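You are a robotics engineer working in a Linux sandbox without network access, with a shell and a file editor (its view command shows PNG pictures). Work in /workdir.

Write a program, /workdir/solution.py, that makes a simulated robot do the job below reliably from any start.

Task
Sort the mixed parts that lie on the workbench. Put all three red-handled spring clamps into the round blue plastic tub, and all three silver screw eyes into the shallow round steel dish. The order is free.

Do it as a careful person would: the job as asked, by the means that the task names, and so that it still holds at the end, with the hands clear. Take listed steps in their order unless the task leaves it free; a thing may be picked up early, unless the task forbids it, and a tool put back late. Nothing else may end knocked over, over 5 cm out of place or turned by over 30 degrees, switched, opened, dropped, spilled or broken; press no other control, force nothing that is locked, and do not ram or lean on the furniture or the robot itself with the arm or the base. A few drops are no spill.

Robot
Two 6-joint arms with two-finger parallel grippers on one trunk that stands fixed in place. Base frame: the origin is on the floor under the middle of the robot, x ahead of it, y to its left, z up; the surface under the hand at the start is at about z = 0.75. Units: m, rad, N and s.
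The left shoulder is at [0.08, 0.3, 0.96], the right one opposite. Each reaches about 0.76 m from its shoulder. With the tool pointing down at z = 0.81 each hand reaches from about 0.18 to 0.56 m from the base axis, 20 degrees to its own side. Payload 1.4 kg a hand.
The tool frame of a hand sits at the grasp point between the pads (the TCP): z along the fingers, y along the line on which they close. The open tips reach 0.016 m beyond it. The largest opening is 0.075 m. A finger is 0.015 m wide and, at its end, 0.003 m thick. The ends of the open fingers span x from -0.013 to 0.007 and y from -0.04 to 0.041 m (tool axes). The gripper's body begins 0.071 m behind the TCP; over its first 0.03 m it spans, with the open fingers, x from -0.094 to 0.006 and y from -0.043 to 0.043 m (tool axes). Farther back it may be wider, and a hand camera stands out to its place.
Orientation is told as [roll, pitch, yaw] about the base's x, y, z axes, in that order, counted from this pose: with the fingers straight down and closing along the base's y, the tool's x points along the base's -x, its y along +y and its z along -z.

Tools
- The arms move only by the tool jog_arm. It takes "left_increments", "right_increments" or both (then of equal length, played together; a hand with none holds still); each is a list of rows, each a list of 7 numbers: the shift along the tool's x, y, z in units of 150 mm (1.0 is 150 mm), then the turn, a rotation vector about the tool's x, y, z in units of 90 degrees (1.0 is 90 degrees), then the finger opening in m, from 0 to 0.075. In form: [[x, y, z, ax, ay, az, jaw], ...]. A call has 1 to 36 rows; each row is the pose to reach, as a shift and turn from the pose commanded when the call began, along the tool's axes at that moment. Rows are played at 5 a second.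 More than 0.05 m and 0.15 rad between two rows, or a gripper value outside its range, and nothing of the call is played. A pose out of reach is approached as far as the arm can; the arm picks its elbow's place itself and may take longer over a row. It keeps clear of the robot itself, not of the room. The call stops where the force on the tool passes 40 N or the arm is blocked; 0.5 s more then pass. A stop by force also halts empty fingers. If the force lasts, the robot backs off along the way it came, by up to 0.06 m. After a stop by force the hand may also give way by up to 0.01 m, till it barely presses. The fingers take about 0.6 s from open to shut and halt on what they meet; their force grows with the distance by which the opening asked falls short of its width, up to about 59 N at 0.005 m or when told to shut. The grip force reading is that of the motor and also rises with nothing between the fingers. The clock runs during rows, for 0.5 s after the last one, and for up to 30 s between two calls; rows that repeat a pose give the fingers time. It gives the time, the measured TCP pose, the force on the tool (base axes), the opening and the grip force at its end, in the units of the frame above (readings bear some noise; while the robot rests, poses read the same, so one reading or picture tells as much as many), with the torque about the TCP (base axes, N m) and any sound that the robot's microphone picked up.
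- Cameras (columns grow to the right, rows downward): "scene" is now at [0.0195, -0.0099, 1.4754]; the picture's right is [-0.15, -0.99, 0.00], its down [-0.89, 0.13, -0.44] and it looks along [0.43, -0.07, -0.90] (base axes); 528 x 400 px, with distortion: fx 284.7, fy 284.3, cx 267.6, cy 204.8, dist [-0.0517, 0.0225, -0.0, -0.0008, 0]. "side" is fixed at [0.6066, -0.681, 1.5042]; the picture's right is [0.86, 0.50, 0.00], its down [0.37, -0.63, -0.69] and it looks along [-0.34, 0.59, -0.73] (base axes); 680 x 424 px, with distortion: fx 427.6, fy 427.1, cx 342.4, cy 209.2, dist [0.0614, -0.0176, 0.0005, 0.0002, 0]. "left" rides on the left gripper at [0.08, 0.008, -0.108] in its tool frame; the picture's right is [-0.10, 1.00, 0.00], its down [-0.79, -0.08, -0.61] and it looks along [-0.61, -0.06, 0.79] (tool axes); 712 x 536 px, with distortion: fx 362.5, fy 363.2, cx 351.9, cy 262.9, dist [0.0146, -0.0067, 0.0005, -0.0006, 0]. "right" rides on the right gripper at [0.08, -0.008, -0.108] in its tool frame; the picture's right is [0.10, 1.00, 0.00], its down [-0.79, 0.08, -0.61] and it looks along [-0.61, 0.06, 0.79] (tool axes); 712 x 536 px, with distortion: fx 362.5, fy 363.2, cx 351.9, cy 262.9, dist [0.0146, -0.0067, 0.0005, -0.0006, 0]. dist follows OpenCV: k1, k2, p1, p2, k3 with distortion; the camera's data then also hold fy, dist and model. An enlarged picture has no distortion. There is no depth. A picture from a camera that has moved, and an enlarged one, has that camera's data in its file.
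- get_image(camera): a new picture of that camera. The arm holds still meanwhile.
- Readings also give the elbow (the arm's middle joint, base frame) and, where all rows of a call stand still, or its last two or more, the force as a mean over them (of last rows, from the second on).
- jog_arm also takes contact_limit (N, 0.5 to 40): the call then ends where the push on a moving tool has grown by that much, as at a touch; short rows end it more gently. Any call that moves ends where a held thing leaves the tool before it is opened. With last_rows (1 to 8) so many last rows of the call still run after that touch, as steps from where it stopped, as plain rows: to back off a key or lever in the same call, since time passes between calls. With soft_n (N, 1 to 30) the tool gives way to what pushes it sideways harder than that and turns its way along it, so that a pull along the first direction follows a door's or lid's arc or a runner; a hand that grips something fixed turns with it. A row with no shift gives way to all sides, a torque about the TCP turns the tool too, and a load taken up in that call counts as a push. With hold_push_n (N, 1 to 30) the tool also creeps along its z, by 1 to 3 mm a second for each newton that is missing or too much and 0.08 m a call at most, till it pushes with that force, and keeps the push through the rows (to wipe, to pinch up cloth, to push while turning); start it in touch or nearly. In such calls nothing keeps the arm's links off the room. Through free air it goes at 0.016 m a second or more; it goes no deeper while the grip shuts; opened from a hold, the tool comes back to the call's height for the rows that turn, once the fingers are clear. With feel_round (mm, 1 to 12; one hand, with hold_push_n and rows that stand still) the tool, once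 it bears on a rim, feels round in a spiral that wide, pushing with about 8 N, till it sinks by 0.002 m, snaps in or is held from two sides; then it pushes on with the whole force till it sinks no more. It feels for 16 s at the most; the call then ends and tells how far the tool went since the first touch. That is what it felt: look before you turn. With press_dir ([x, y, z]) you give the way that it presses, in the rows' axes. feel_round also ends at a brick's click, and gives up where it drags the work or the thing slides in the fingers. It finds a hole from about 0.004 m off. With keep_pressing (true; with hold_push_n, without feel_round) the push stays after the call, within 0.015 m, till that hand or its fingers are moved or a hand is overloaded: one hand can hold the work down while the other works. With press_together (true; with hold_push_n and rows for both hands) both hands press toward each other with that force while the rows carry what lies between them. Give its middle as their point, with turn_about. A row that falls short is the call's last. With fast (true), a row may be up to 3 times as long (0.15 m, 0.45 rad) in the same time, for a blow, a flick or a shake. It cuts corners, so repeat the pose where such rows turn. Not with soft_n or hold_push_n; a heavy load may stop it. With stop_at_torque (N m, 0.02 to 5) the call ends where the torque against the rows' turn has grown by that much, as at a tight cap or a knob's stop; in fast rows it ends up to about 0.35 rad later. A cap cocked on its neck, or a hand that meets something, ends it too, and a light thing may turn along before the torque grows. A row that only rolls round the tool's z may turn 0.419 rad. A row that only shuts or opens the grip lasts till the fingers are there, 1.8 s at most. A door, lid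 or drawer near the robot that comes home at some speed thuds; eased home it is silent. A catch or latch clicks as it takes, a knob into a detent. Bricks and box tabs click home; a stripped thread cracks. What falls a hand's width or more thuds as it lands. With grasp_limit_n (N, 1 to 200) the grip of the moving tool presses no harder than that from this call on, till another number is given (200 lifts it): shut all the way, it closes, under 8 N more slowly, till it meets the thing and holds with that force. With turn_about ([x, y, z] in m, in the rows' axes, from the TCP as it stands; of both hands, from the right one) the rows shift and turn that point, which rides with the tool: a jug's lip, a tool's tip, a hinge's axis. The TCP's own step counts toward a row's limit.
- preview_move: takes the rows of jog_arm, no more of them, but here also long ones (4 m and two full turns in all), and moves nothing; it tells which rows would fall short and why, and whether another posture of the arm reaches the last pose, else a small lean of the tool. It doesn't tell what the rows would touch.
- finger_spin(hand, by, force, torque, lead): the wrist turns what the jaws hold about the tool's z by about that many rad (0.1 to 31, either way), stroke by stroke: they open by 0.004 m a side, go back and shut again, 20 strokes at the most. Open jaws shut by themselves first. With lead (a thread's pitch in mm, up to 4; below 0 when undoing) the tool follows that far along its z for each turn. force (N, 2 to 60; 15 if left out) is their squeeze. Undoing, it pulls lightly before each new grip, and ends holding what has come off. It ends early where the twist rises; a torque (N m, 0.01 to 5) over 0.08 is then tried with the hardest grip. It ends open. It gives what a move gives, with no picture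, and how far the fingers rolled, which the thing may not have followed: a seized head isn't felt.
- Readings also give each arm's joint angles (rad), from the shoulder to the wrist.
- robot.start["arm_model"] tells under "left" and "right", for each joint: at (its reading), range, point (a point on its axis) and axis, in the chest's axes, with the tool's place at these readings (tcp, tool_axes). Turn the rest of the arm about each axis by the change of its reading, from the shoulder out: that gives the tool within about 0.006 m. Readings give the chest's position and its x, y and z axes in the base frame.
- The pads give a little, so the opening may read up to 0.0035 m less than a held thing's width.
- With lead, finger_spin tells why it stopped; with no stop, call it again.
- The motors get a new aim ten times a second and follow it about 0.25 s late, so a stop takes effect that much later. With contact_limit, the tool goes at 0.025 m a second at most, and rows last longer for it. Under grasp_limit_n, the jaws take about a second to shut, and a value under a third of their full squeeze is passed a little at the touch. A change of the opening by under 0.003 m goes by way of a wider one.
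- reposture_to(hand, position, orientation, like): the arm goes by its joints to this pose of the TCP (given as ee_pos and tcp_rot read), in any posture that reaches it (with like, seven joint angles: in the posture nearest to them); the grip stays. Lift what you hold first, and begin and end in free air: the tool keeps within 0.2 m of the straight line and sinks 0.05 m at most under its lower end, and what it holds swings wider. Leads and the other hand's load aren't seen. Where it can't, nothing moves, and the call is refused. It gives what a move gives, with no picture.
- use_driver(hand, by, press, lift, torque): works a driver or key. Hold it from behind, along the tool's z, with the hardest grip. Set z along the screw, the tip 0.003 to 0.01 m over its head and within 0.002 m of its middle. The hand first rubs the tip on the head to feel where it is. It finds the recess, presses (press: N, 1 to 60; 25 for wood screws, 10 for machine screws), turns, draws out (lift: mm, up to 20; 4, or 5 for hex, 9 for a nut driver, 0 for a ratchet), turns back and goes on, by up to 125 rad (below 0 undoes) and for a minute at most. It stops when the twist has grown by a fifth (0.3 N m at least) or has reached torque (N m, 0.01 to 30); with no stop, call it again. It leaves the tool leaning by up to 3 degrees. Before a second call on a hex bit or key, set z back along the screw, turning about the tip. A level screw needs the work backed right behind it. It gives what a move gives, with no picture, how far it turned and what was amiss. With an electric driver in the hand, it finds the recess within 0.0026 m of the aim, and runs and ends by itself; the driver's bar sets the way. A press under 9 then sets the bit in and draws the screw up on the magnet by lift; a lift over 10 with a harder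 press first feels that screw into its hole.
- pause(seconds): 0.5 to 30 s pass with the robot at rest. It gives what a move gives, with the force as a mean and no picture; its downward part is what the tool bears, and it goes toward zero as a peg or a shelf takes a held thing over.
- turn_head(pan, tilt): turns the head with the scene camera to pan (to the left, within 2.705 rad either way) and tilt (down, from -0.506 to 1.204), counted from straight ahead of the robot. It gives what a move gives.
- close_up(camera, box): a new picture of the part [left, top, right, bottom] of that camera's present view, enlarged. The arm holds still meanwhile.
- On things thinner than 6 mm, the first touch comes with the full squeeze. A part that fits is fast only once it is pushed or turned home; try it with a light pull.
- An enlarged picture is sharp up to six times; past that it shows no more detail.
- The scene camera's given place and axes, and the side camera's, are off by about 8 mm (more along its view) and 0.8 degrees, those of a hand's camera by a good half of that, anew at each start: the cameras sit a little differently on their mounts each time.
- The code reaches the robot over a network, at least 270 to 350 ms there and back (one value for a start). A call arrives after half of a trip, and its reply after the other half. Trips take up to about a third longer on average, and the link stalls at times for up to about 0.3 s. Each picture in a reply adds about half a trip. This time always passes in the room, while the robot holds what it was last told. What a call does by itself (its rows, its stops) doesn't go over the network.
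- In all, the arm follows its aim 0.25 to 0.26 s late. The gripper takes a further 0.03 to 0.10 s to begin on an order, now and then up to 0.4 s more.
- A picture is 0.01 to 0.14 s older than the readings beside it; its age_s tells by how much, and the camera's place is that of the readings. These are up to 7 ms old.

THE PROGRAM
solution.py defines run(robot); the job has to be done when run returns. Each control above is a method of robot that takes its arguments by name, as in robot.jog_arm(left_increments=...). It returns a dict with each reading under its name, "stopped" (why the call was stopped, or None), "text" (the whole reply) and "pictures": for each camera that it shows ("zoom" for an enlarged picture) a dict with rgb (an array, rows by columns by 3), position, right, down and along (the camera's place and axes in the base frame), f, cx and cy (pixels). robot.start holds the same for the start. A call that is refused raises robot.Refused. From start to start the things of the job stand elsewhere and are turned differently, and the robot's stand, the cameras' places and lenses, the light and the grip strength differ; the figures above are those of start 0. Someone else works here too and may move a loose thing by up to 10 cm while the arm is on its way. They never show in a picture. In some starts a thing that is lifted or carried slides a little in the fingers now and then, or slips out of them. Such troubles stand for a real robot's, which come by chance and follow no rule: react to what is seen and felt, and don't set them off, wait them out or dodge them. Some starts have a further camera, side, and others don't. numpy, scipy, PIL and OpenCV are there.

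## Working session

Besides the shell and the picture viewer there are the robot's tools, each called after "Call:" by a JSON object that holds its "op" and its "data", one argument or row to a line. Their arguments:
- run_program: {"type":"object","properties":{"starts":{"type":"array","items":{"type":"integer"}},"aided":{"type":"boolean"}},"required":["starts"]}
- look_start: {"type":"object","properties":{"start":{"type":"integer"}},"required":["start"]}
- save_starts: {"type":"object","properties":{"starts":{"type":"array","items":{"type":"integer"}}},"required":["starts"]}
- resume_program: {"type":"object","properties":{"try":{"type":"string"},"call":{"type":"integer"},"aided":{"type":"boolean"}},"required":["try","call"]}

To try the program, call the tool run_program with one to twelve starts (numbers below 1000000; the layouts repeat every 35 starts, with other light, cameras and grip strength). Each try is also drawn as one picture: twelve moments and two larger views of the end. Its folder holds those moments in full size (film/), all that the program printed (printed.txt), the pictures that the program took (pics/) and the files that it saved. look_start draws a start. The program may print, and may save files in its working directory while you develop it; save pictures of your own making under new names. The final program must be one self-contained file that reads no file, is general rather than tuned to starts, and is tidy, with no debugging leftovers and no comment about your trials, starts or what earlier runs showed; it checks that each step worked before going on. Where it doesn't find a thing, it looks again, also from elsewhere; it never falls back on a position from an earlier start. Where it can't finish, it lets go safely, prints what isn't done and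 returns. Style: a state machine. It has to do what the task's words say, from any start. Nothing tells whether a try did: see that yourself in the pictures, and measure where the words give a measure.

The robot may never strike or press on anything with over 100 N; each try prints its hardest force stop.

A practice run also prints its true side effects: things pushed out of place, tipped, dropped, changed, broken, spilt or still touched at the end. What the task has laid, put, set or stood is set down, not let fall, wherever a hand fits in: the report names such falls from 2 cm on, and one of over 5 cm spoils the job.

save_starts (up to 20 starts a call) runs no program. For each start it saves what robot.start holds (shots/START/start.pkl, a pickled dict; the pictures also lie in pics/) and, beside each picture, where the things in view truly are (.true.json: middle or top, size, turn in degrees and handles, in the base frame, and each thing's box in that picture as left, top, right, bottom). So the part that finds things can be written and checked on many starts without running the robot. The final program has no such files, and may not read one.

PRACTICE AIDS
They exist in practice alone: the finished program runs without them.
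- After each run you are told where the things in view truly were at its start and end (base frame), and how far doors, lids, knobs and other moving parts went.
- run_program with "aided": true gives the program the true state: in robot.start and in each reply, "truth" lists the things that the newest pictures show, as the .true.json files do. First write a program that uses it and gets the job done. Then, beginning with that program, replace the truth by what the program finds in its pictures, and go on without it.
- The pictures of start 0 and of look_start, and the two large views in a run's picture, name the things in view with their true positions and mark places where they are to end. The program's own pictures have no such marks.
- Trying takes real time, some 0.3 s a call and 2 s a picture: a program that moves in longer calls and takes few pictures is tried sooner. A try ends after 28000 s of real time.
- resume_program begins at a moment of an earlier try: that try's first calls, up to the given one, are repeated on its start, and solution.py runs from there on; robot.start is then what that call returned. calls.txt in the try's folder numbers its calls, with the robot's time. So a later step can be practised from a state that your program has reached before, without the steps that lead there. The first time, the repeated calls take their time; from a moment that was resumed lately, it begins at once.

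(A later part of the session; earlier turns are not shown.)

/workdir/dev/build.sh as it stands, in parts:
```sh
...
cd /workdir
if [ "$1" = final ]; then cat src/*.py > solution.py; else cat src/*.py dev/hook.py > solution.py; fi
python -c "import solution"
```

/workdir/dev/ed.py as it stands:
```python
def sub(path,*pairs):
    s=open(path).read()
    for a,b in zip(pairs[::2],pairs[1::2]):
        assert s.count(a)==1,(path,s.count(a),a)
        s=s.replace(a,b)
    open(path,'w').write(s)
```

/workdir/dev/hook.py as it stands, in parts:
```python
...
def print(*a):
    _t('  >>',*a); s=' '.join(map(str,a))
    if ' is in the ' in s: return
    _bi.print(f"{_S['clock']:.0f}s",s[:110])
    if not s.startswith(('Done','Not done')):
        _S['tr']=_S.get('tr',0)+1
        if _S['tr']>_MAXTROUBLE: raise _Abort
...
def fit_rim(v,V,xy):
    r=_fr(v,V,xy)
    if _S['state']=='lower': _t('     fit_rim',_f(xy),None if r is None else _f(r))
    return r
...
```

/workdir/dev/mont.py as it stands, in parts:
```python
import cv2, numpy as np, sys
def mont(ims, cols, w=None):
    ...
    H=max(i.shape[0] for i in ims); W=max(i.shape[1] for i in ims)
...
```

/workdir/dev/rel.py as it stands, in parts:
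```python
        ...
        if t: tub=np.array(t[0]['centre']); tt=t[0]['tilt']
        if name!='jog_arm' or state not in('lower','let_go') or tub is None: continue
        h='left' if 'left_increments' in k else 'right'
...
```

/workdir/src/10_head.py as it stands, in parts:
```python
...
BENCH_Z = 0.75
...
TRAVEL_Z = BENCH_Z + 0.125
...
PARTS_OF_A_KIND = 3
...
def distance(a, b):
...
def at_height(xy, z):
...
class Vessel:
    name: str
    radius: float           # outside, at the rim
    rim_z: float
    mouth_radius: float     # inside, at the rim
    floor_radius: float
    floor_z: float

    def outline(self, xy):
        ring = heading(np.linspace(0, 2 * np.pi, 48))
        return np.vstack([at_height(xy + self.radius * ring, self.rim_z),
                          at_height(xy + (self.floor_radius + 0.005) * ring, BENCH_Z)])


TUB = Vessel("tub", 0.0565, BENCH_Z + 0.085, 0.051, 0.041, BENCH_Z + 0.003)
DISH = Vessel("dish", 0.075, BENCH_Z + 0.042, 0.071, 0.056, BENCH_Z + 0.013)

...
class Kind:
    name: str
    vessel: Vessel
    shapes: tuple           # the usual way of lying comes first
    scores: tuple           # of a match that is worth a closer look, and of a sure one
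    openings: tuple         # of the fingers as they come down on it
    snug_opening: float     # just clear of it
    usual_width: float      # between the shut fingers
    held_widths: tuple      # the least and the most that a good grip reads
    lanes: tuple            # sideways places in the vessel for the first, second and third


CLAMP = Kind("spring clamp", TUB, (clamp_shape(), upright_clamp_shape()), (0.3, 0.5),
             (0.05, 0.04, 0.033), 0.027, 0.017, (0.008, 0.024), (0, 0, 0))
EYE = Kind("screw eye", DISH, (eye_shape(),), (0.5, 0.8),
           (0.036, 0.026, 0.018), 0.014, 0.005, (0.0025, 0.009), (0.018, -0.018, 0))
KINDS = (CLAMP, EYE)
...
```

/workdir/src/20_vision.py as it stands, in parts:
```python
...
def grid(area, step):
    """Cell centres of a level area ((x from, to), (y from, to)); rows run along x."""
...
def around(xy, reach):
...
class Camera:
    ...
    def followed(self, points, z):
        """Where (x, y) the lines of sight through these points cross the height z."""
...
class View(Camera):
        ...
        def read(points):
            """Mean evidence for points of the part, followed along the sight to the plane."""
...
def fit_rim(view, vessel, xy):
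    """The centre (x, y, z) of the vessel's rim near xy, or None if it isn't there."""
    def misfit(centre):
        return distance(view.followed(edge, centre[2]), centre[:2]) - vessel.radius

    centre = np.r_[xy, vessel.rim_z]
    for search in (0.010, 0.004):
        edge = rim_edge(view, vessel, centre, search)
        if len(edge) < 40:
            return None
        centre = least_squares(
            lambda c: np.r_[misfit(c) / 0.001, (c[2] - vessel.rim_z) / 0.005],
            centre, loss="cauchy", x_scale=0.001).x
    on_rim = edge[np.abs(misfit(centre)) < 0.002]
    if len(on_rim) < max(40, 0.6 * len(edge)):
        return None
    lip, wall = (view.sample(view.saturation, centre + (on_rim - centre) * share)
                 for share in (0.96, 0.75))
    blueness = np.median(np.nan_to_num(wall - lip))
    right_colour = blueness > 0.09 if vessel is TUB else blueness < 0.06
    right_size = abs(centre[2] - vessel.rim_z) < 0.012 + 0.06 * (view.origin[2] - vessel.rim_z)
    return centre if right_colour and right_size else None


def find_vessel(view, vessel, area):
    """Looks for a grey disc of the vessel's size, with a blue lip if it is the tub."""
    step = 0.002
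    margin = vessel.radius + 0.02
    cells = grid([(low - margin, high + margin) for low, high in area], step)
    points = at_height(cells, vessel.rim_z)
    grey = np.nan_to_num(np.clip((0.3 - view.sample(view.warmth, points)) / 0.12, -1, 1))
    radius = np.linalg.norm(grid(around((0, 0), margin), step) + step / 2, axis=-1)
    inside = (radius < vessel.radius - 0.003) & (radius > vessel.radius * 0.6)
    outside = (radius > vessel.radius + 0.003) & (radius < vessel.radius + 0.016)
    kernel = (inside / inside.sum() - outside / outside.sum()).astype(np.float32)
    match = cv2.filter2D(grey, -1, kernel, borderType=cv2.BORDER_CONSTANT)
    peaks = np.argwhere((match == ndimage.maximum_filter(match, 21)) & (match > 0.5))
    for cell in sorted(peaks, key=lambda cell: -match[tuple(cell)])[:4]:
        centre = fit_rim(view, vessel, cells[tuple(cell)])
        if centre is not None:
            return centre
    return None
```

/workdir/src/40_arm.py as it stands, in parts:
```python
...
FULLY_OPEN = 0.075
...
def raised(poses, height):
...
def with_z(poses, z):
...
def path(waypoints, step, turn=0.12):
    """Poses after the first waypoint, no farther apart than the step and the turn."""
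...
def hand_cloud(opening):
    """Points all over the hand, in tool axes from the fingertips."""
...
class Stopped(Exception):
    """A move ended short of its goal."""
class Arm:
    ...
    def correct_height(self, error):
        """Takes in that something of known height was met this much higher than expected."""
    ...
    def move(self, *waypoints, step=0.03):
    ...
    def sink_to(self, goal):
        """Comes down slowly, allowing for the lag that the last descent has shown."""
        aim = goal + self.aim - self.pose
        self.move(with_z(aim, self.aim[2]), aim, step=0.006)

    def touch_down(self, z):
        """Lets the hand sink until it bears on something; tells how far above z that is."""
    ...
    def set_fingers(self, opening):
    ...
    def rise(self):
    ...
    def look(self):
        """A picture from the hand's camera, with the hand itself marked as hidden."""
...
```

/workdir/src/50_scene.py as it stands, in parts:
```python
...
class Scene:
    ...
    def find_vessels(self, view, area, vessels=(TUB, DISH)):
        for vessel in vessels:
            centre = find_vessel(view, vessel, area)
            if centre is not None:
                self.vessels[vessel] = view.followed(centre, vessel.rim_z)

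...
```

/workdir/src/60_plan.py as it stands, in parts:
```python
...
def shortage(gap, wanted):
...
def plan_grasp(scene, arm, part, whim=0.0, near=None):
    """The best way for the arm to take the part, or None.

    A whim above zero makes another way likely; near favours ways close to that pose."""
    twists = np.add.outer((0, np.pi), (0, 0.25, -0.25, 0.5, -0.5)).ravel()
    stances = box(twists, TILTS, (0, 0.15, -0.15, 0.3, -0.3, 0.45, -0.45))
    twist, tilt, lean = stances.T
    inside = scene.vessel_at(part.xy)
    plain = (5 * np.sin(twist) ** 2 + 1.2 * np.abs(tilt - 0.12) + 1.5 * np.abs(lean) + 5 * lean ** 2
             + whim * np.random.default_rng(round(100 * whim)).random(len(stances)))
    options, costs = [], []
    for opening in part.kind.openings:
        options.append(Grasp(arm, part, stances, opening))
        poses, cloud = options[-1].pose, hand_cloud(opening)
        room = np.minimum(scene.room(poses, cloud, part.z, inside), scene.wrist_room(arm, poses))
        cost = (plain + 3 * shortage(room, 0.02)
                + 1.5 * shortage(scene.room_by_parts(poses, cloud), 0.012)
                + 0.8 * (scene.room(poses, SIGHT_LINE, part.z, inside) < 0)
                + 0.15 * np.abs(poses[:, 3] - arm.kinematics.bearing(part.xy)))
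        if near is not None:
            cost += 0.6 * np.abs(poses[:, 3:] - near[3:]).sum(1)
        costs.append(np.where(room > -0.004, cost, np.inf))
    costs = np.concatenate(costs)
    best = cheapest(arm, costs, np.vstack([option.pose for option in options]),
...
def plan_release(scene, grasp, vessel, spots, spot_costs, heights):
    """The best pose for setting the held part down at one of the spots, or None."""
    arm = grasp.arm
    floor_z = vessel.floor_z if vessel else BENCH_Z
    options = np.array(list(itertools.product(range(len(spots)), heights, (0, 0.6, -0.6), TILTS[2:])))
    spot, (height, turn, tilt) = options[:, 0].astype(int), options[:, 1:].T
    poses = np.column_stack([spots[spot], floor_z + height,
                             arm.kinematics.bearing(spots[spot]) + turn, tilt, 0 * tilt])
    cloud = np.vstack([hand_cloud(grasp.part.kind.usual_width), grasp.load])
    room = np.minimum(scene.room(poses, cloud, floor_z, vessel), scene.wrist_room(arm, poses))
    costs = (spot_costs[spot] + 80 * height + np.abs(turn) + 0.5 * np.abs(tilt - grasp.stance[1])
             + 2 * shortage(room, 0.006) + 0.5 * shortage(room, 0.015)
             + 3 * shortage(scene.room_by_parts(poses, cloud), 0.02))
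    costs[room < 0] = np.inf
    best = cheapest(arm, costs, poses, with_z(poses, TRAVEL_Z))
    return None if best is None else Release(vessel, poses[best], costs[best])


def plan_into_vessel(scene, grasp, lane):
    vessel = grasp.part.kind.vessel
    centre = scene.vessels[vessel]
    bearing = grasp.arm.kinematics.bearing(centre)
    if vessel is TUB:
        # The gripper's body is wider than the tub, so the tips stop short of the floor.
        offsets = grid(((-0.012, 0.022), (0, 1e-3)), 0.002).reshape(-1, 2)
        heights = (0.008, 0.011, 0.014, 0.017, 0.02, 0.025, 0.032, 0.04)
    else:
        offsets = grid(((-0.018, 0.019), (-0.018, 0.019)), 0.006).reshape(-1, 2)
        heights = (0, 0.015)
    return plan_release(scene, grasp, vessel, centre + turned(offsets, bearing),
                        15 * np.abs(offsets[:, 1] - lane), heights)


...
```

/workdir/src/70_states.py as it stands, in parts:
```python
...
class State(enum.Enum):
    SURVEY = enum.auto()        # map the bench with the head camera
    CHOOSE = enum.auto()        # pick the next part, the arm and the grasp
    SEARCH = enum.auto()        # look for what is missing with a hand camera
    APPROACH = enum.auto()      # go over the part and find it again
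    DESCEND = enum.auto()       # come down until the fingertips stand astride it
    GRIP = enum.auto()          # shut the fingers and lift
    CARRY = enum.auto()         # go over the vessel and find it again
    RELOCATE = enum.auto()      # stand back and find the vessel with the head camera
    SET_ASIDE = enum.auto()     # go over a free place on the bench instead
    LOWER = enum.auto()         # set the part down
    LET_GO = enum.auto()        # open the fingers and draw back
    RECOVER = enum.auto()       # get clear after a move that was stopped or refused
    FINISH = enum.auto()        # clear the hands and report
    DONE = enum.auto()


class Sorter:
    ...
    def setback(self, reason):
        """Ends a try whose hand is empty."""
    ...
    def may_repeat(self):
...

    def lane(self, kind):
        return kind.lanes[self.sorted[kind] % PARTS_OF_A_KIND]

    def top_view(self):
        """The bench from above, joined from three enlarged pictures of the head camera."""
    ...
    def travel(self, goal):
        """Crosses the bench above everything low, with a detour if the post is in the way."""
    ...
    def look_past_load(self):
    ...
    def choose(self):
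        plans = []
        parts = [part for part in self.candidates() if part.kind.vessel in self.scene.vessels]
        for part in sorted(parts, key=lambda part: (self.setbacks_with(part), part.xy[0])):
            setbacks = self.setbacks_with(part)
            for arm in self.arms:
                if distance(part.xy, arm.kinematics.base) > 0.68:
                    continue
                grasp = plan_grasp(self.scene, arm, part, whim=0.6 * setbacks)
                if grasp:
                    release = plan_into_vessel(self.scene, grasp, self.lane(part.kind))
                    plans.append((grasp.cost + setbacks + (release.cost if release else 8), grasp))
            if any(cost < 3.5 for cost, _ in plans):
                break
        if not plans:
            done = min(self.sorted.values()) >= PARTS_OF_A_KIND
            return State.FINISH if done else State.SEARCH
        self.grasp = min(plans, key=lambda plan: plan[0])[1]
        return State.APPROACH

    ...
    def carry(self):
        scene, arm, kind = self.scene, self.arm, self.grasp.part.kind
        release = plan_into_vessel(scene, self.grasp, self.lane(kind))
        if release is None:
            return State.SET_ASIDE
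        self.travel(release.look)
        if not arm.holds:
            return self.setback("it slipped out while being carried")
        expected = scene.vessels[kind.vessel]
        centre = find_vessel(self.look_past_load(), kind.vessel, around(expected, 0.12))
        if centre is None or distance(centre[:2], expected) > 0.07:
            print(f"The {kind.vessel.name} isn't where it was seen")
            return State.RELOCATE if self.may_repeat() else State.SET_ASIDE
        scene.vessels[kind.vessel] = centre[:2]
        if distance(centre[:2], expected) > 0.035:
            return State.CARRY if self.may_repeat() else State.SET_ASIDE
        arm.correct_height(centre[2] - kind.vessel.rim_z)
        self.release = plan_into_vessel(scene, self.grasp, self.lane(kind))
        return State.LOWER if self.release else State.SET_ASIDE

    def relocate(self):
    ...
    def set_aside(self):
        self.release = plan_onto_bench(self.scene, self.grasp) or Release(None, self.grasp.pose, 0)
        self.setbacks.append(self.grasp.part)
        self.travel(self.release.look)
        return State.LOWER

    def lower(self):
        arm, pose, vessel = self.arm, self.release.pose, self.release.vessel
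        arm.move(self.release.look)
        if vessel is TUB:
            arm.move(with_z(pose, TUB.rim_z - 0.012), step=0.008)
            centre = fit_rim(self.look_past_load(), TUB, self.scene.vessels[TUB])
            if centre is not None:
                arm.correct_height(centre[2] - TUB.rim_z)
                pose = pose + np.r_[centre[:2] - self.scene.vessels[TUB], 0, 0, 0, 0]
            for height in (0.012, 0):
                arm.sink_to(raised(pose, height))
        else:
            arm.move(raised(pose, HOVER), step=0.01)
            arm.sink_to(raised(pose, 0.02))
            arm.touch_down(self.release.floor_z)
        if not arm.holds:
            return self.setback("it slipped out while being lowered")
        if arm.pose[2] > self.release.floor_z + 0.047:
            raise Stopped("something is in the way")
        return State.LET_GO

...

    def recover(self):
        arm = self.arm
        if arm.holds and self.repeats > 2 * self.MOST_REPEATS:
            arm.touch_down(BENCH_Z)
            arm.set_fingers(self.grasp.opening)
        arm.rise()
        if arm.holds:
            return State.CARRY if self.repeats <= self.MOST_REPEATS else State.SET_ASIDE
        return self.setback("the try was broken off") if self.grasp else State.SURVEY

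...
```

```bash
cd /workdir && cp -r src dev/src_run010 && cat > dev/p1.py <<'E'
import sys; sys.path.insert(0,'dev')
from ed import sub
sub('src/10_head.py',
'''    rim_z: float
    mouth_radius''','''    rim_z: float
    edge_z: float           # where the rim's outer edge shows in pictures
    mouth_radius''',
'''TUB = Vessel("tub", 0.0565, BENCH_Z + 0.085, 0.051, 0.041, BENCH_Z + 0.003)
DISH = Vessel("dish", 0.075, BENCH_Z + 0.042, 0.071, 0.056, BENCH_Z + 0.013)''',
'''TUB = Vessel("tub", 0.0565, BENCH_Z + 0.085, BENCH_Z + 0.081, 0.051, 0.041, BENCH_Z + 0.003)
DISH = Vessel("dish", 0.075, BENCH_Z + 0.042, BENCH_Z + 0.042, 0.071, 0.056, BENCH_Z + 0.013)''',
'''    usual_width: float      # between the shut fingers
''','',
'''    lanes: tuple            # sideways places in the vessel for the first, second and third
''','',
'(0.05, 0.04, 0.033), 0.027, 0.017, (0.008, 0.024), (0, 0, 0))','(0.05, 0.04, 0.033), 0.027, (0.008, 0.024))',
'(0.036, 0.026, 0.018), 0.014, 0.005, (0.0025, 0.009), (0.018, -0.018, 0))','(0.036, 0.026, 0.018), 0.014, (0.0025, 0.009))')
sub('src/20_vision.py',
'centre = np.r_[xy, vessel.rim_z]','centre = np.r_[xy, vessel.edge_z]',
'(c[2] - vessel.rim_z) / 0.005]','(c[2] - vessel.edge_z) / 0.005]',
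'max(40, 0.6 * len(edge))','max(40, 0.5 * len(edge))',
'abs(centre[2] - vessel.rim_z) < 0.012','abs(centre[2] - vessel.edge_z) < 0.012',
'points = at_height(cells, vessel.rim_z)','points = at_height(cells, vessel.edge_z)')
sub('src/50_scene.py','view.followed(centre, vessel.rim_z)','view.followed(centre, vessel.edge_z)')
sub('src/60_plan.py',
'(0, 0.15, -0.15, 0.3, -0.3, 0.45, -0.45))','(0, 0.15, -0.15, 0.3, -0.3))',
' + 1.5 * np.abs(lean) + 5 * lean ** 2',' + 8 * lean ** 2',
'cost = (plain + 3 * shortage(room, 0.02)','cost = (plain + 70 * opening * np.abs(lean) + 3 * shortage(room, 0.018)',
'hand_cloud(grasp.part.kind.usual_width)','hand_cloud(grasp.part.kind.snug_opening)',
'80 * height','120 * height',
'2 * shortage(room, 0.006) + 0.5','shortage(room, 0.005) + 0.5',
'def plan_into_vessel(scene, grasp, lane):\n','def plan_into_vessel(scene, grasp, count):\n    """How to set the part down in its vessel, which holds count others."""\n',
'''        # The gripper's body is wider than the tub, so the tips stop short of the floor.
        offsets = grid(((-0.012, 0.022), (0, 1e-3)), 0.002).reshape(-1, 2)
        heights = (0.008, 0.011, 0.014, 0.017, 0.02, 0.025, 0.032, 0.04)
''','''        # The gripper's body is wider than the tub, so the tips stop short of the floor.
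        offsets = grid(((-0.012, 0.028), (0, 1e-3)), 0.002).reshape(-1, 2)
        lowest = np.interp(count, (0, 1, 2), (0.0185, 0.0215, 0.029))
        lane, heights = 0, lowest + np.array([0, 0.003, 0.006, 0.011])
''',
'''        heights = (0, 0.015)
''','''        lane, heights = (0.018, -0.018, 0)[count % PARTS_OF_A_KIND], (0, 0.015)
''')
sub('src/70_states.py',
'''    LOWER = enum.auto()  ''','''    ENTER = enum.auto()         # come down to the vessel's mouth, watching that it stays put
    LOWER = enum.auto()  ''',
'''    def lane(self, kind):
        return kind.lanes[self.sorted[kind] % PARTS_OF_A_KIND]

''','',
'self.lane(part.kind))','self.sorted[part.kind])',
'''        release = plan_into_vessel(scene, self.grasp, self.lane(kind))
        if release is None:''','''        release = plan_into_vessel(scene, self.grasp, self.sorted[kind])
        if release is None:''',
'''        arm.correct_height(centre[2] - kind.vessel.rim_z)
        self.release = plan_into_vessel(scene, self.grasp, self.lane(kind))
        return State.LOWER if self.release else State.SET_ASIDE
''','''        arm.correct_height(centre[2] - kind.vessel.edge_z)
        self.release = plan_into_vessel(scene, self.grasp, self.sorted[kind])
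        return State.ENTER if self.release else State.SET_ASIDE
''',
'''        self.travel(self.release.look)
        return State.LOWER
''','''        self.travel(self.release.look)
        self.arm.move(raised(self.release.pose, 0.05), step=0.01)
        return State.LOWER
''')
s=open('src/70_states.py').read()
a=s.index('    def lower(self):'); b=s.index('    def recover(self):')
s=s[:a]+'''    def enter(self):
        arm, pose, vessel = self.arm, self.release.pose, self.release.vessel
        expected = self.scene.vessels[vessel]
        gate = np.r_[expected, vessel.rim_z - 0.006, pose[3:]] if vessel is TUB else raised(pose, 0.045)
        sightings = []
        for stop in (with_z(gate, TRAVEL_Z), gate):
            arm.move(stop, step=0.008)
            centre = fit_rim(self.look_past_load(), vessel, expected)
            if centre is not None and distance(centre[:2], expected) < 0.01:
                sightings.append((arm.pose[2], centre))
                expected = centre[:2]
            elif not (sightings and self.repeats):
                print(f"The {vessel.name} isn't where it was a moment ago")
                arm.rise()
                return State.CARRY if self.may_repeat() else State.SET_ASIDE
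        (upper_z, upper), (lower_z, lower) = sightings[0], sightings[-1]
        # The hand's true direction is a little off, so the rim seems to drift as it comes down.
        drift = (lower - upper)[:2] * (lower_z - pose[2]) / max(upper_z - lower_z, 0.04)
        shift = lower[:2] + drift - self.scene.vessels[vessel]
        self.release = replace(self.release, pose=pose + np.r_[shift, 0, 0, 0, 0])
        arm.correct_height(lower[2] - vessel.edge_z)
        return State.LOWER

    def lower(self):
        arm, pose = self.arm, self.release.pose
        if self.release.vessel is TUB:
            arm.sink_to(raised(pose, 0.014))
            arm.sink_to(pose)
        else:
            arm.sink_to(raised(pose, 0.02))
            arm.touch_down(self.release.floor_z)
        if not arm.holds:
            return self.setback("it slipped out while being lowered")
        if arm.pose[2] > self.release.floor_z + 0.047:
            raise Stopped("something is in the way")
        return State.LET_GO

    def let_go(self):
        arm, kind, vessel = self.arm, self.grasp.part.kind, self.release.vessel
        arm.set_fingers(max(kind.snug_opening, arm.width + 0.009))
        arm.rise()
        arm.set_fingers(0)
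        if arm.holds:
            raise Stopped("the part stayed between the fingers")
        if vessel:
            arm.set_fingers(FULLY_OPEN)
            centre = find_vessel(arm.look(), vessel, around(self.release.pose[:2], 0.05))
            if centre is None:
                return self.setback(f"the {vessel.name} isn't seen where it was let go")
            self.sorted[kind] += 1
            print(f"{kind.name} {self.sorted[kind]} is in the {vessel.name}")
        self.grasp = self.lookouts = None
        return State.SURVEY

'''+s[b:]
open('src/70_states.py','w').write(s)
sub('src/40_arm.py',
'''        aim = goal + self.aim - self.pose
        self.move(with_z(aim, self.aim[2]), aim, step=0.006)''',
'''        aim = goal + self.aim - self.pose
        self.move(with_z(aim, (2 * self.aim[2] + aim[2]) / 3), aim, step=0.006)''')
sub('dev/hook.py',"_S['state']=='lower'","_S['state']=='enter'")
sub('dev/rel.py',"('lower','let_go')","('enter','lower','let_go')")
E
python dev/p1.py && dev/build.sh && python dev/tves.py 2>&1 | tail -15; cat dev/tves.py
```

```text
from replay import *
rows=[]; ims=[]
for run in sys.argv[1:]:
    for n,state,a,v,pic,T in hand_views(run):
        for V in (TUB,DISH):
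            t=[x for x in T if x[0] is V]
            c=find_vessel(v,V,around(a.pose[:2],.2))
            if c is None:
                if state=='carry' and t and distance(t[0][1][:2],a.pose[:2])<.05: print(run[-7:],n,state,V.name,'MISSED')
                continue
            edge=rim_edge(v,V,c,.004); m=np.abs(distance(v.followed(edge,c[2]),c[:2])-V.radius)
            e=np.r_[c[:2]-t[0][1][:2],c[2]-V.rim_z]*1000; f=(v.followed(c,V.rim_z)-t[0][1][:2])*1000
            rows.append((run[-7:],n,state,a.hand[0],V.name,round(distance(t[0][1][:2],a.pose[:2])*1000),e.round(),f.round(),len(edge),(m<.002).sum(),(m<.001).sum()))
            if np.abs(e[:2]).max()>25 and len(ims)<6:
                im=pic['rgb'][...,::-1].copy(); dots(im,v,edge,r=2); ims.append(label(im,f'{n} {V.name}'))
seen=set()
for r in rows:
    key=(r[0],r[2],r[3],r[4],r[5]//15)
    if key not in seen or np.abs(r[6][:2]).max()>25: print(*r)
    seen.add(key)
if ims: cv2.imwrite('dev/m1.png',mont(ims,3,560))
```

Call:
{"op": "run_program", "data": {
  "starts": [1,0,6,14],
  "aided": true
}}

```text
start 1: the program ran to its end; ended at 494 s after 254 calls; force stops 0; side effects: none; picture: runs/012_start1/film.png
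truly, at the start (base frame, m): spring clamp middle [0.466, -0.099, 0.756], turned 94.0 degrees; nut tub middle [0.559, -0.155, 0.792], turned -107.0 degrees; spring clamp middle [0.571, -0.396, 0.756], turned 51.0 degrees; spring clamp middle [0.514, -0.312, 0.756], turned 153.0 degrees; screw eye middle [0.465, 0.304, 0.753], turned -85.0 degrees; steel parts dish middle [0.543, 0.086, 0.771], turned -10.0 degrees; screw eye middle [0.379, 0.026, 0.753], turned 9.0 degrees; screw eye middle [0.553, 0.225, 0.753], turned 7.0 degrees; clamp lever middle [0.481, -0.097, 0.756], turned to -0.0 degrees (shut 0.0, open 27.0); clamp lever middle [0.52, -0.297, 0.756], turned to -0.0 degrees (shut 0.0, open 27.0); clamp lever middle [0.584, -0.406, 0.756], turned to -0.0 degrees (shut 0.0, open 27.0)
truly, at the end (base frame, m): spring clamp middle [0.56, -0.143, 0.772], turned 19.0 degrees; nut tub middle [0.564, -0.15, 0.792], turned -106.0 degrees; spring clamp middle [0.573, -0.138, 0.783], turned 19.0 degrees; spring clamp middle [0.578, -0.157, 0.76], turned -165.0 degrees; screw eye middle [0.547, 0.061, 0.767], turned -26.0 degrees; steel parts dish middle [0.543, 0.086, 0.771], turned -10.0 degrees; screw eye middle [0.564, 0.09, 0.767], turned -26.0 degrees; screw eye middle [0.556, 0.073, 0.772], turned -28.0 degrees
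truly, parts that move: clamp lever turns from 0 (shut) to 27 (open) degrees: -0 at the start, -0 to -0 on the way, -0 at the end; clamp lever turns from 0 (shut) to 27 (open) degrees: -0 at the start, -0 to -0 on the way, -0 at the end; clamp lever turns from 0 (shut) to 27 (open) degrees: -0 at the start, -0 to -0 on the way, -0 at the end; clamp lever turns from 0 (shut) to 27 (open) degrees: -0 at the start, -0 to -0 on the way, -0 at the end; capture button slides from 0 (shut) to 2 (open) mm: -0 at the start, -0 to -0 on the way, -0 at the end; clamp lever turns from 0 (shut) to 27 (open) degrees: 27 at the start, 27 to 27 on the way, 27 at the end; clamp lever turns from 0 (shut) to 27 (open) degrees: 27 at the start, 27 to 27 on the way, 27 at the end; clamp lever turns from 0 (shut) to 27 (open) degrees: 27 at the start, 27 to 27 on the way, 27 at the end
222s screw eye: the fingers didn't come to stand astride it
419s spring clamp: the fingers didn't come to stand astride it
492s Done: the spring clamps are in the tub
492s Done: the screw eyes are in the dish
clock 492 real 836 calls 254

start 0: the program ran to its end; ended at 415 s after 225 calls; force stops 0; side effects: none; picture: runs/012_start0/film.png
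truly, at the start (base frame, m): spring clamp middle [0.28, -0.255, 0.756], turned 153.0 degrees; nut tub middle [0.436, -0.138, 0.792], turned -163.0 degrees; spring clamp middle [0.441, -0.399, 0.756], turned 165.0 degrees; spring clamp middle [0.341, -0.312, 0.756], turned 102.0 degrees; screw eye middle [0.427, 0.283, 0.753], turned 48.0 degrees; steel parts dish middle [0.44, 0.113, 0.771], turned -71.0 degrees; screw eye middle [0.317, -0.042, 0.753], turned 82.0 degrees; screw eye middle [0.284, 0.212, 0.753], turned -74.0 degrees; clamp lever middle [0.286, -0.24, 0.756], turned to -0.0 degrees (shut 0.0, open 27.0); clamp lever middle [0.356, -0.307, 0.756], turned to -0.0 degrees (shut 0.0, open 27.0); clamp tray middle [0.562, 0.36, 0.766], turned -90.0 degrees; clamp lever middle [0.445, -0.384, 0.756], turned to -0.0 degrees (shut 0.0, open 27.0); eye tray middle [0.562, 0.515, 0.766], turned -90.0 degrees
truly, at the end (base frame, m): spring clamp middle [0.481, -0.13, 0.76], turned -166.0 degrees; nut tub middle [0.471, -0.124, 0.792], turned -173.0 degrees; spring clamp middle [0.488, -0.126, 0.784], turned -155.0 degrees; spring clamp middle [0.486, -0.127, 0.772], turned -164.0 degrees; screw eye middle [0.439, 0.112, 0.77], turned -26.0 degrees; steel parts dish middle [0.44, 0.113, 0.771], turned -71.0 degrees; screw eye middle [0.421, 0.097, 0.767], turned 150.0 degrees; screw eye middle [0.448, 0.128, 0.767], turned -23.0 degrees
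truly, parts that move: clamp lever turns from 0 (shut) to 27 (open) degrees: -0 at the start, -0 to -0 on the way, -0 at the end; clamp lever turns from 0 (shut) to 27 (open) degrees: -0 at the start, -0 to -0 on the way, -0 at the end; clamp lever turns from 0 (shut) to 27 (open) degrees: -0 at the start, -0 to -0 on the way, -0 at the end; capture button slides from 0 (shut) to 2 (open) mm: -0 at the start, -0 to -0 on the way, -0 at the end; clamp lever turns from 0 (shut) to 27 (open) degrees: 27 at the start, 27 to 27 on the way, 27 at the end; clamp lever turns from 0 (shut) to 27 (open) degrees: 27 at the start, 27 to 27 on the way, 27 at the end; clamp lever turns from 0 (shut) to 27 (open) degrees: 27 at the start, 27 to 27 on the way, 27 at the end; clamp lever turns from 0 (shut) to 27 (open) degrees: 27 at the start, 27 to 27 on the way, 27 at the end
338s spring clamp: it doesn't lie as it was seen to
414s Done: the spring clamps are in the tub
414s Done: the screw eyes are in the dish
clock 414 real 762 calls 225

start 6: the program ran to its end; ended at 368 s after 197 calls; force stops 0; side effects: none; picture: runs/012_start6/film.png
truly, at the start (base frame, m): spring clamp middle [0.329, -0.343, 0.756], turned 85.0 degrees; nut tub middle [0.385, -0.185, 0.792], turned 155.0 degrees; spring clamp middle [0.543, -0.453, 0.756], turned 136.0 degrees; spring clamp middle [0.402, -0.34, 0.756], turned -92.0 degrees; screw eye middle [0.439, 0.297, 0.753], turned -12.0 degrees; steel parts dish middle [0.497, 0.031, 0.771], turned -85.0 degrees; screw eye middle [0.33, 0.025, 0.753], turned -104.0 degrees; screw eye middle [0.49, 0.177, 0.753], turned -122.0 degrees; clamp lever middle [0.345, -0.344, 0.756], turned to -0.0 degrees (shut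 0.0, open 27.0); clamp lever middle [0.386, -0.34, 0.756], turned to -0.0 degrees (shut 0.0, open 27.0); clamp tray middle [0.612, 0.31, 0.766], turned -90.0 degrees; clamp lever middle [0.554, -0.441, 0.756], turned to -0.0 degrees (shut 0.0, open 27.0); eye tray middle [0.612, 0.465, 0.766], turned -90.0 degrees
truly, at the end (base frame, m): spring clamp middle [0.406, -0.183, 0.76], turned -162.0 degrees; nut tub middle [0.395, -0.178, 0.792], turned 157.0 degrees; spring clamp middle [0.412, -0.181, 0.784], turned -159.0 degrees; spring clamp middle [0.398, -0.171, 0.772], turned 14.0 degrees; screw eye middle [0.487, 0.001, 0.769], turned -20.0 degrees; steel parts dish middle [0.497, 0.031, 0.771], turned -85.0 degrees; screw eye middle [0.487, 0.046, 0.767], turned -136.0 degrees; screw eye middle [0.493, 0.037, 0.772], turned 144.0 degrees
truly, parts that move: clamp lever turns from 0 (shut) to 27 (open) degrees: -0 at the start, -0 to -0 on the way, -0 at the end; clamp lever turns from 0 (shut) to 27 (open) degrees: -0 at the start, -0 to -0 on the way, -0 at the end; clamp lever turns from 0 (shut) to 27 (open) degrees: -0 at the start, -0 to -0 on the way, -0 at the end; capture button slides from 0 (shut) to 2 (open) mm: -0 at the start, -0 to -0 on the way, -0 at the end; clamp lever turns from 0 (shut) to 27 (open) degrees: 27 at the start, 27 to 27 on the way, 27 at the end; clamp lever turns from 0 (shut) to 27 (open) degrees: 27 at the start, 27 to 27 on the way, 27 at the end; clamp lever turns from 0 (shut) to 27 (open) degrees: 27 at the start, 27 to 27 on the way, 27 at the end; clamp lever turns from 0 (shut) to 27 (open) degrees: 27 at the start, 27 to 27 on the way, 27 at the end
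366s Done: the spring clamps are in the tub
366s Done: the screw eyes are in the dish
clock 366 real 674 calls 197

start 14: the program ran to its end; ended at 536 s after 283 calls; force stops 0; side effects: none; picture: runs/012_start14/film.png
truly, at the start (base frame, m): spring clamp middle [0.42, -0.007, 0.756], turned -157.0 degrees; nut tub middle [0.448, -0.148, 0.792], turned 98.0 degrees; spring clamp middle [0.395, -0.306, 0.756], turned -66.0 degrees; spring clamp middle [0.441, -0.242, 0.756], turned 20.0 degrees; screw eye middle [0.405, 0.325, 0.753], turned 163.0 degrees; steel parts dish middle [0.43, 0.1, 0.771], turned -90.0 degrees; screw eye middle [0.278, 0.018, 0.753], turned -174.0 degrees; screw eye middle [0.347, 0.243, 0.753], turned 148.0 degrees; clamp lever middle [0.413, 0.008, 0.756], turned to -0.0 degrees (shut 0.0, open 27.0); clamp lever middle [0.381, -0.313, 0.756], turned to -0.0 degrees (shut 0.0, open 27.0); clamp lever middle [0.448, -0.257, 0.756], turned to -0.0 degrees (shut 0.0, open 27.0)
truly, at the end (base frame, m): spring clamp middle [0.427, 0.001, 0.756], turned -155.0 degrees; nut tub middle [0.451, -0.145, 0.792], turned 101.0 degrees; spring clamp middle [0.448, -0.135, 0.76], turned 16.0 degrees; spring clamp middle [0.449, -0.135, 0.772], turned 25.0 degrees; screw eye middle [0.435, 0.104, 0.772], turned 159.0 degrees; steel parts dish middle [0.432, 0.105, 0.771], turned -88.0 degrees; screw eye middle [0.443, 0.122, 0.767], turned 162.0 degrees; screw eye middle [0.421, 0.089, 0.767], turned 156.0 degrees; capture button middle [0.575, -0.57, 0.784], slid to -0.0 (shut 0.0, open 0.002); clamp lever middle [0.456, -0.149, 0.772], turned to -0.0 degrees (shut 0.0, open 27.0); clamp lever middle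 [0.453, -0.15, 0.76], turned to -0.0 degrees (shut 0.0, open 27.0); peg stand middle [0.793, -0.304, 0.792], turned -76.0 degrees
truly, parts that move: clamp lever turns from 0 (shut) to 27 (open) degrees: -0 at the start, -0 to -0 on the way, -0 at the end; clamp lever turns from 0 (shut) to 27 (open) degrees: -0 at the start, -0 to -0 on the way, -0 at the end; clamp lever turns from 0 (shut) to 27 (open) degrees: -0 at the start, -0 to -0 on the way, -0 at the end; capture button slides from 0 (shut) to 2 (open) mm: -0 at the start, -0 to -0 on the way, -0 at the end; clamp lever turns from 0 (shut) to 27 (open) degrees: -0 at the start, -0 to -0 on the way, -0 at the end; clamp lever turns from 0 (shut) to 27 (open) degrees: 27 at the start, 27 to 27 on the way, 27 at the end; clamp lever turns from 0 (shut) to 27 (open) degrees: 27 at the start, 27 to 27 on the way, 27 at the end; clamp lever turns from 0 (shut) to 27 (open) degrees: 27 at the start, 27 to 27 on the way, 27 at the end
335s spring clamp: the fingers didn't get a good hold
374s spring clamp: it doesn't lie as it was seen to
417s spring clamp: it doesn't lie as it was seen to
456s spring clamp: it doesn't lie as it was seen to
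498s spring clamp: it doesn't lie as it was seen to
536s Trouble in SEARCH: stopped in row 7 (right hand): the arm was blocked
aborted by the harness
clock 536 real 956 calls 283
```

```bash
cd /workdir; python dev/moves.py runs/012_start{0,14}; python dev/rel.py runs/012_start*; awk '/== approach t=3[01]/,/== survey t=3[789]/' runs/012_start14/trace.txt | cut -c1-200 | head -70
```

```text
-- runs/012_start0
28 lower jog_arm nut tub [4 1 0 0 0] tilt 0.0
30 let_go jog_arm nut tub [ 8  3  0 -5  0] tilt 0.0
128 let_go jog_arm nut tub [6 4 0 1 0] tilt 0.0
214 lower jog_arm nut tub [20  9  0 -6  0] tilt 0.0
216 let_go jog_arm nut tub [-2 -2  0  0  0] tilt 0.0
-- runs/012_start14
94 let_go jog_arm nut tub [1 2 1 0 0] tilt 0.0
156 let_go jog_arm nut tub [ 2  1 -1  3  0] tilt 0.0
171 descend jog_arm steel parts dish [2 5 0 2 0] tilt 0.0
-- runs/012_start0
24 t0.32 | -3,-5,z868 | -0,-5,z832 | 16,-2,z779 c789 MV(4,-1) | 14,-3,z766 c776 |o 5,-2,z765 c760 MV(9,-0) |o 2,-2,z869
122 t0.32 | -2,-5,z867 | -0,-5,z831 | 16,-1,z783 c792 | 16,-3,z770 c780 MV(2,1) |o 10,-3,z770 c772 MV(7,0) |o 5,-3,z869
210 t0.45 | -3,-0,z863 | -1,-0,z826 | 0,-5,z791 c800 MV(22,1) | 1,-4,z775 c772 |o 4,-3,z775 c772 MV(-3,-1) |o 0,-3,z867
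-- runs/012_start1
84 t0.34 | 7,4,z878 | 10,5,z837 | 9,2,z787 c790 | 8,2,z774 c777 |o 4,-1,z773 c760 MV(5,3) |o 1,-1,z874
177 t0.32 | 3,6,z864 | 2,5,z821 | 11,-0,z804 | 8,-0,z776 c775 |o 7,-1,z777 c771 |o 4,-2,z871
239 t0.44 | 3,4,z863 | 6,5,z831 | 18,2,z799 c800 | 16,3,z787 c789 |o 17,3,z788 c783 |o 12,3,z864
-- runs/012_start14
88 t0.33 | 3,4,z874 | 6,4,z839 | 10,6,z791 c793 | 9,5,z776 c777 |o 7,4,z775 c760 MV(2,1) |o 3,4,z877
150 t0.33 | 6,2,z871 | 8,3,z835 | 10,6,z793 c791 | 10,5,z779 c778 |o 9,5,z780 c772 MV(2,0) |o 2,4,z872
-- runs/012_start6
58 t0.33 | 5,3,z875 | 7,4,z837 | 11,4,z789 c794 | 11,4,z775 c779 |o 6,4,z774 c760 MV(5,0) |o 2,4,z880
88 t0.33 | 5,2,z874 | 5,3,z835 | 13,5,z792 c796 | 11,5,z778 c782 |o 9,3,z777 c772 MV(2,2) |o 4,3,z876
182 t0.45 | 4,4,z874 | 7,4,z835 | 12,4,z801 MV(4,2) | 10,3,z787 c785 |o 10,3,z787 c784 |o 6,2,z875
```

```bash
cd /workdir && tail -42 runs/012_start14/trace.txt | cut -c1-200
```

```text
     find_parts clamp[416 10]y-2.62 s0.74 clampU[422 55]y0.98 s0.40 0.2s
  259 486.6 jog r n2 [423 16 794]/1.02 0.70 0.00 F [2 1 1] w49.9   
  260 491.1 jog r n18 [424 18 763]/1.02 0.71 -0.00 F [-2 -1 8] w50.0 {'hold_push_n': 4}  
  261 get_image right log#375 
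     find_parts clamp[412 -2]y-2.59 s0.50 0.3s
  262 493.3 jog r n3 [420 14 772]/1.02 0.69 0.00 F [4 3 -4] w50.1   
  263 495.2 jog r n5 [412 -3 774]/1.05 0.68 0.01 F [3 3 -2] w50.1   
  264 498.4 jog r n12 [415 -1 762]/1.05 0.70 -0.00 F [-2 -1 7] w50.0 {'hold_push_n': 4}  
  265 get_image right log#380 
     find_parts clamp[409 -9]y0.04 s0.47 0.3s
  >> spring clamp: it doesn't lie as it was seen to
== survey t=498 right pose [414 -2 750]/1.05 0.70 -0.00 aim [414 -2 740]/1.06 0.69 0.00 herr 12.3
  266 501.7 jog r n8 [412 -5 884]/1.05 0.68 0.01 F [0 0 -3] w50.0   
  267 505.4 jog r n14 [320 -301 950]/0.00 0.11 0.00 F [-5 1 -3] w50.0   
  268 507.3 rep r n0 [129 -549 993]/-1.29 0.00 -0.00 F [-0 4 -2] w50.0   
     find_vessel ('tub', '[459 -140 827]') 0.1s
     find_vessel ('dish', '[439 107 788]') 0.1s
     find_parts clamp[425 10]y-2.73 s0.44 0.3s
     find_parts w eye[657 -401]y-0.70 s0.52 0.9s
== choose t=507 right pose [129 -549 980]/-1.29 0.00 -0.00 aim [130 -550 980]/-1.30 0.00 0.00 herr 12.3
== search t=507 right pose [129 -549 980]/-1.29 0.00 -0.00 aim [130 -550 980]/-1.30 0.00 0.00 herr 12.3
  272 513.5 rep r n0 [322 -299 951]/-0.01 0.10 0.01 F [3 -1 2] w50.0   
  273 516.3 jog r n10 [520 -194 922]/1.07 0.20 -0.01 F [-11 -3 -3] w74.9   
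  274 get_image right log#394 
     find_parts clampU[433 4]y1.54 s0.75 0.1s
     find_parts  0.1s
== choose t=516 right pose [519 -195 910]/1.07 0.21 -0.01 aim [520 -191 905]/1.08 0.20 0.00 herr 12.3
== search t=516 right pose [519 -195 910]/1.07 0.21 -0.01 aim [520 -191 905]/1.08 0.20 0.00 herr 12.3
  275 519.9 jog r n10 [323 -298 950]/0.01 0.10 0.00 F [4 1 2] w74.9   
  276 521.8 rep r n0 [129 -549 992]/-1.29 -0.00 -0.01 F [-1 6 -4] w74.9   
  277 523.7 rep l n0 [322 299 936]/-0.00 0.10 -0.01 F [4 1 2] w75.0   
  278 526.4 jog l n9 [509 154 905]/-0.73 0.20 0.00 F [-13 5 -4] w75.0   
  279 get_image left log#401 
     find_parts clampU[409 15]y-2.57 s0.35 0.2s
     find_parts  0.0s
== choose t=526 left pose [510 153 908]/-0.73 0.20 0.01 aim [511 151 905]/-0.75 0.20 0.00 herr -3.4
== search t=526 left pose [510 153 908]/-0.73 0.20 0.01 aim [511 151 905]/-0.75 0.20 0.00 herr -3.4
  280 529.8 jog l n9 [325 299 937]/-0.01 0.10 -0.00 F [4 -2 0] w75.0   
  281 531.7 rep l n0 [129 550 975]/1.30 0.01 0.01 F [0 -3 -1] w75.0   
  282 533.6 rep r n0 [322 -299 951]/-0.00 0.10 0.01 F [3 -2 2] w74.9   
  283 536.0 jog r n7 [432 -404 926]/0.09 0.01 0.00 F [-0 0 1] w74.9  stopped in row 7 (right hand): the arm was blocked; the commanded pose {'the right forearm leant on something, up to 57 N': '', 'st
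  >> Trouble in SEARCH: stopped in row 7 (right hand): the arm was blocked
```

```bash
cd /workdir && ls runs/012_start14/film | head -20; rm -f dev/m1.png; python dev/mont.py dev/m1.png 2 950 $(ls runs/012_start14/film/* | tail -2) shots/14/pics/*scene.png $(ls shots/14/pics/*side.png 2>/dev/null); grep -n "^== approach" runs/012_start14/trace.txt | cut -c1-60
```

```text
00_0s.png
01_23s.png
02_51s.png
03_78s.png
04_102s.png
05_131s.png
06_180s.png
07_229s.png
08_289s.png
09_361s.png
10_449s.png
11_536s.png
17:== approach t=10 right pose [130 -549 980]/-1.29 0.01 -0.
74:== approach t=63 left pose [129 549 980]/1.30 0.00 0.01 a
129:== approach t=114 left pose [130 550 980]/1.30 0.01 0.00
189:== approach t=172 right pose [130 -550 980]/-1.30 0.01 -
249:== approach t=229 left pose [130 550 979]/1.31 0.01 0.01
308:== approach t=291 right pose [129 -551 979]/-1.29 0.01 -
353:== approach t=343 right pose [129 -550 980]/-1.29 0.01 -
392:== approach t=395 right pose [519 -194 909]/1.07 0.21 -0
400:== approach t=400 right pose [409 -25 870]/1.53 0.22 -0.
438:== approach t=435 right pose [518 -195 909]/1.07 0.20 -0
446:== approach t=440 right pose [429 -27 877]/1.54 0.22 -0.
484:== approach t=473 right pose [519 -194 910]/1.07 0.20 -0
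```

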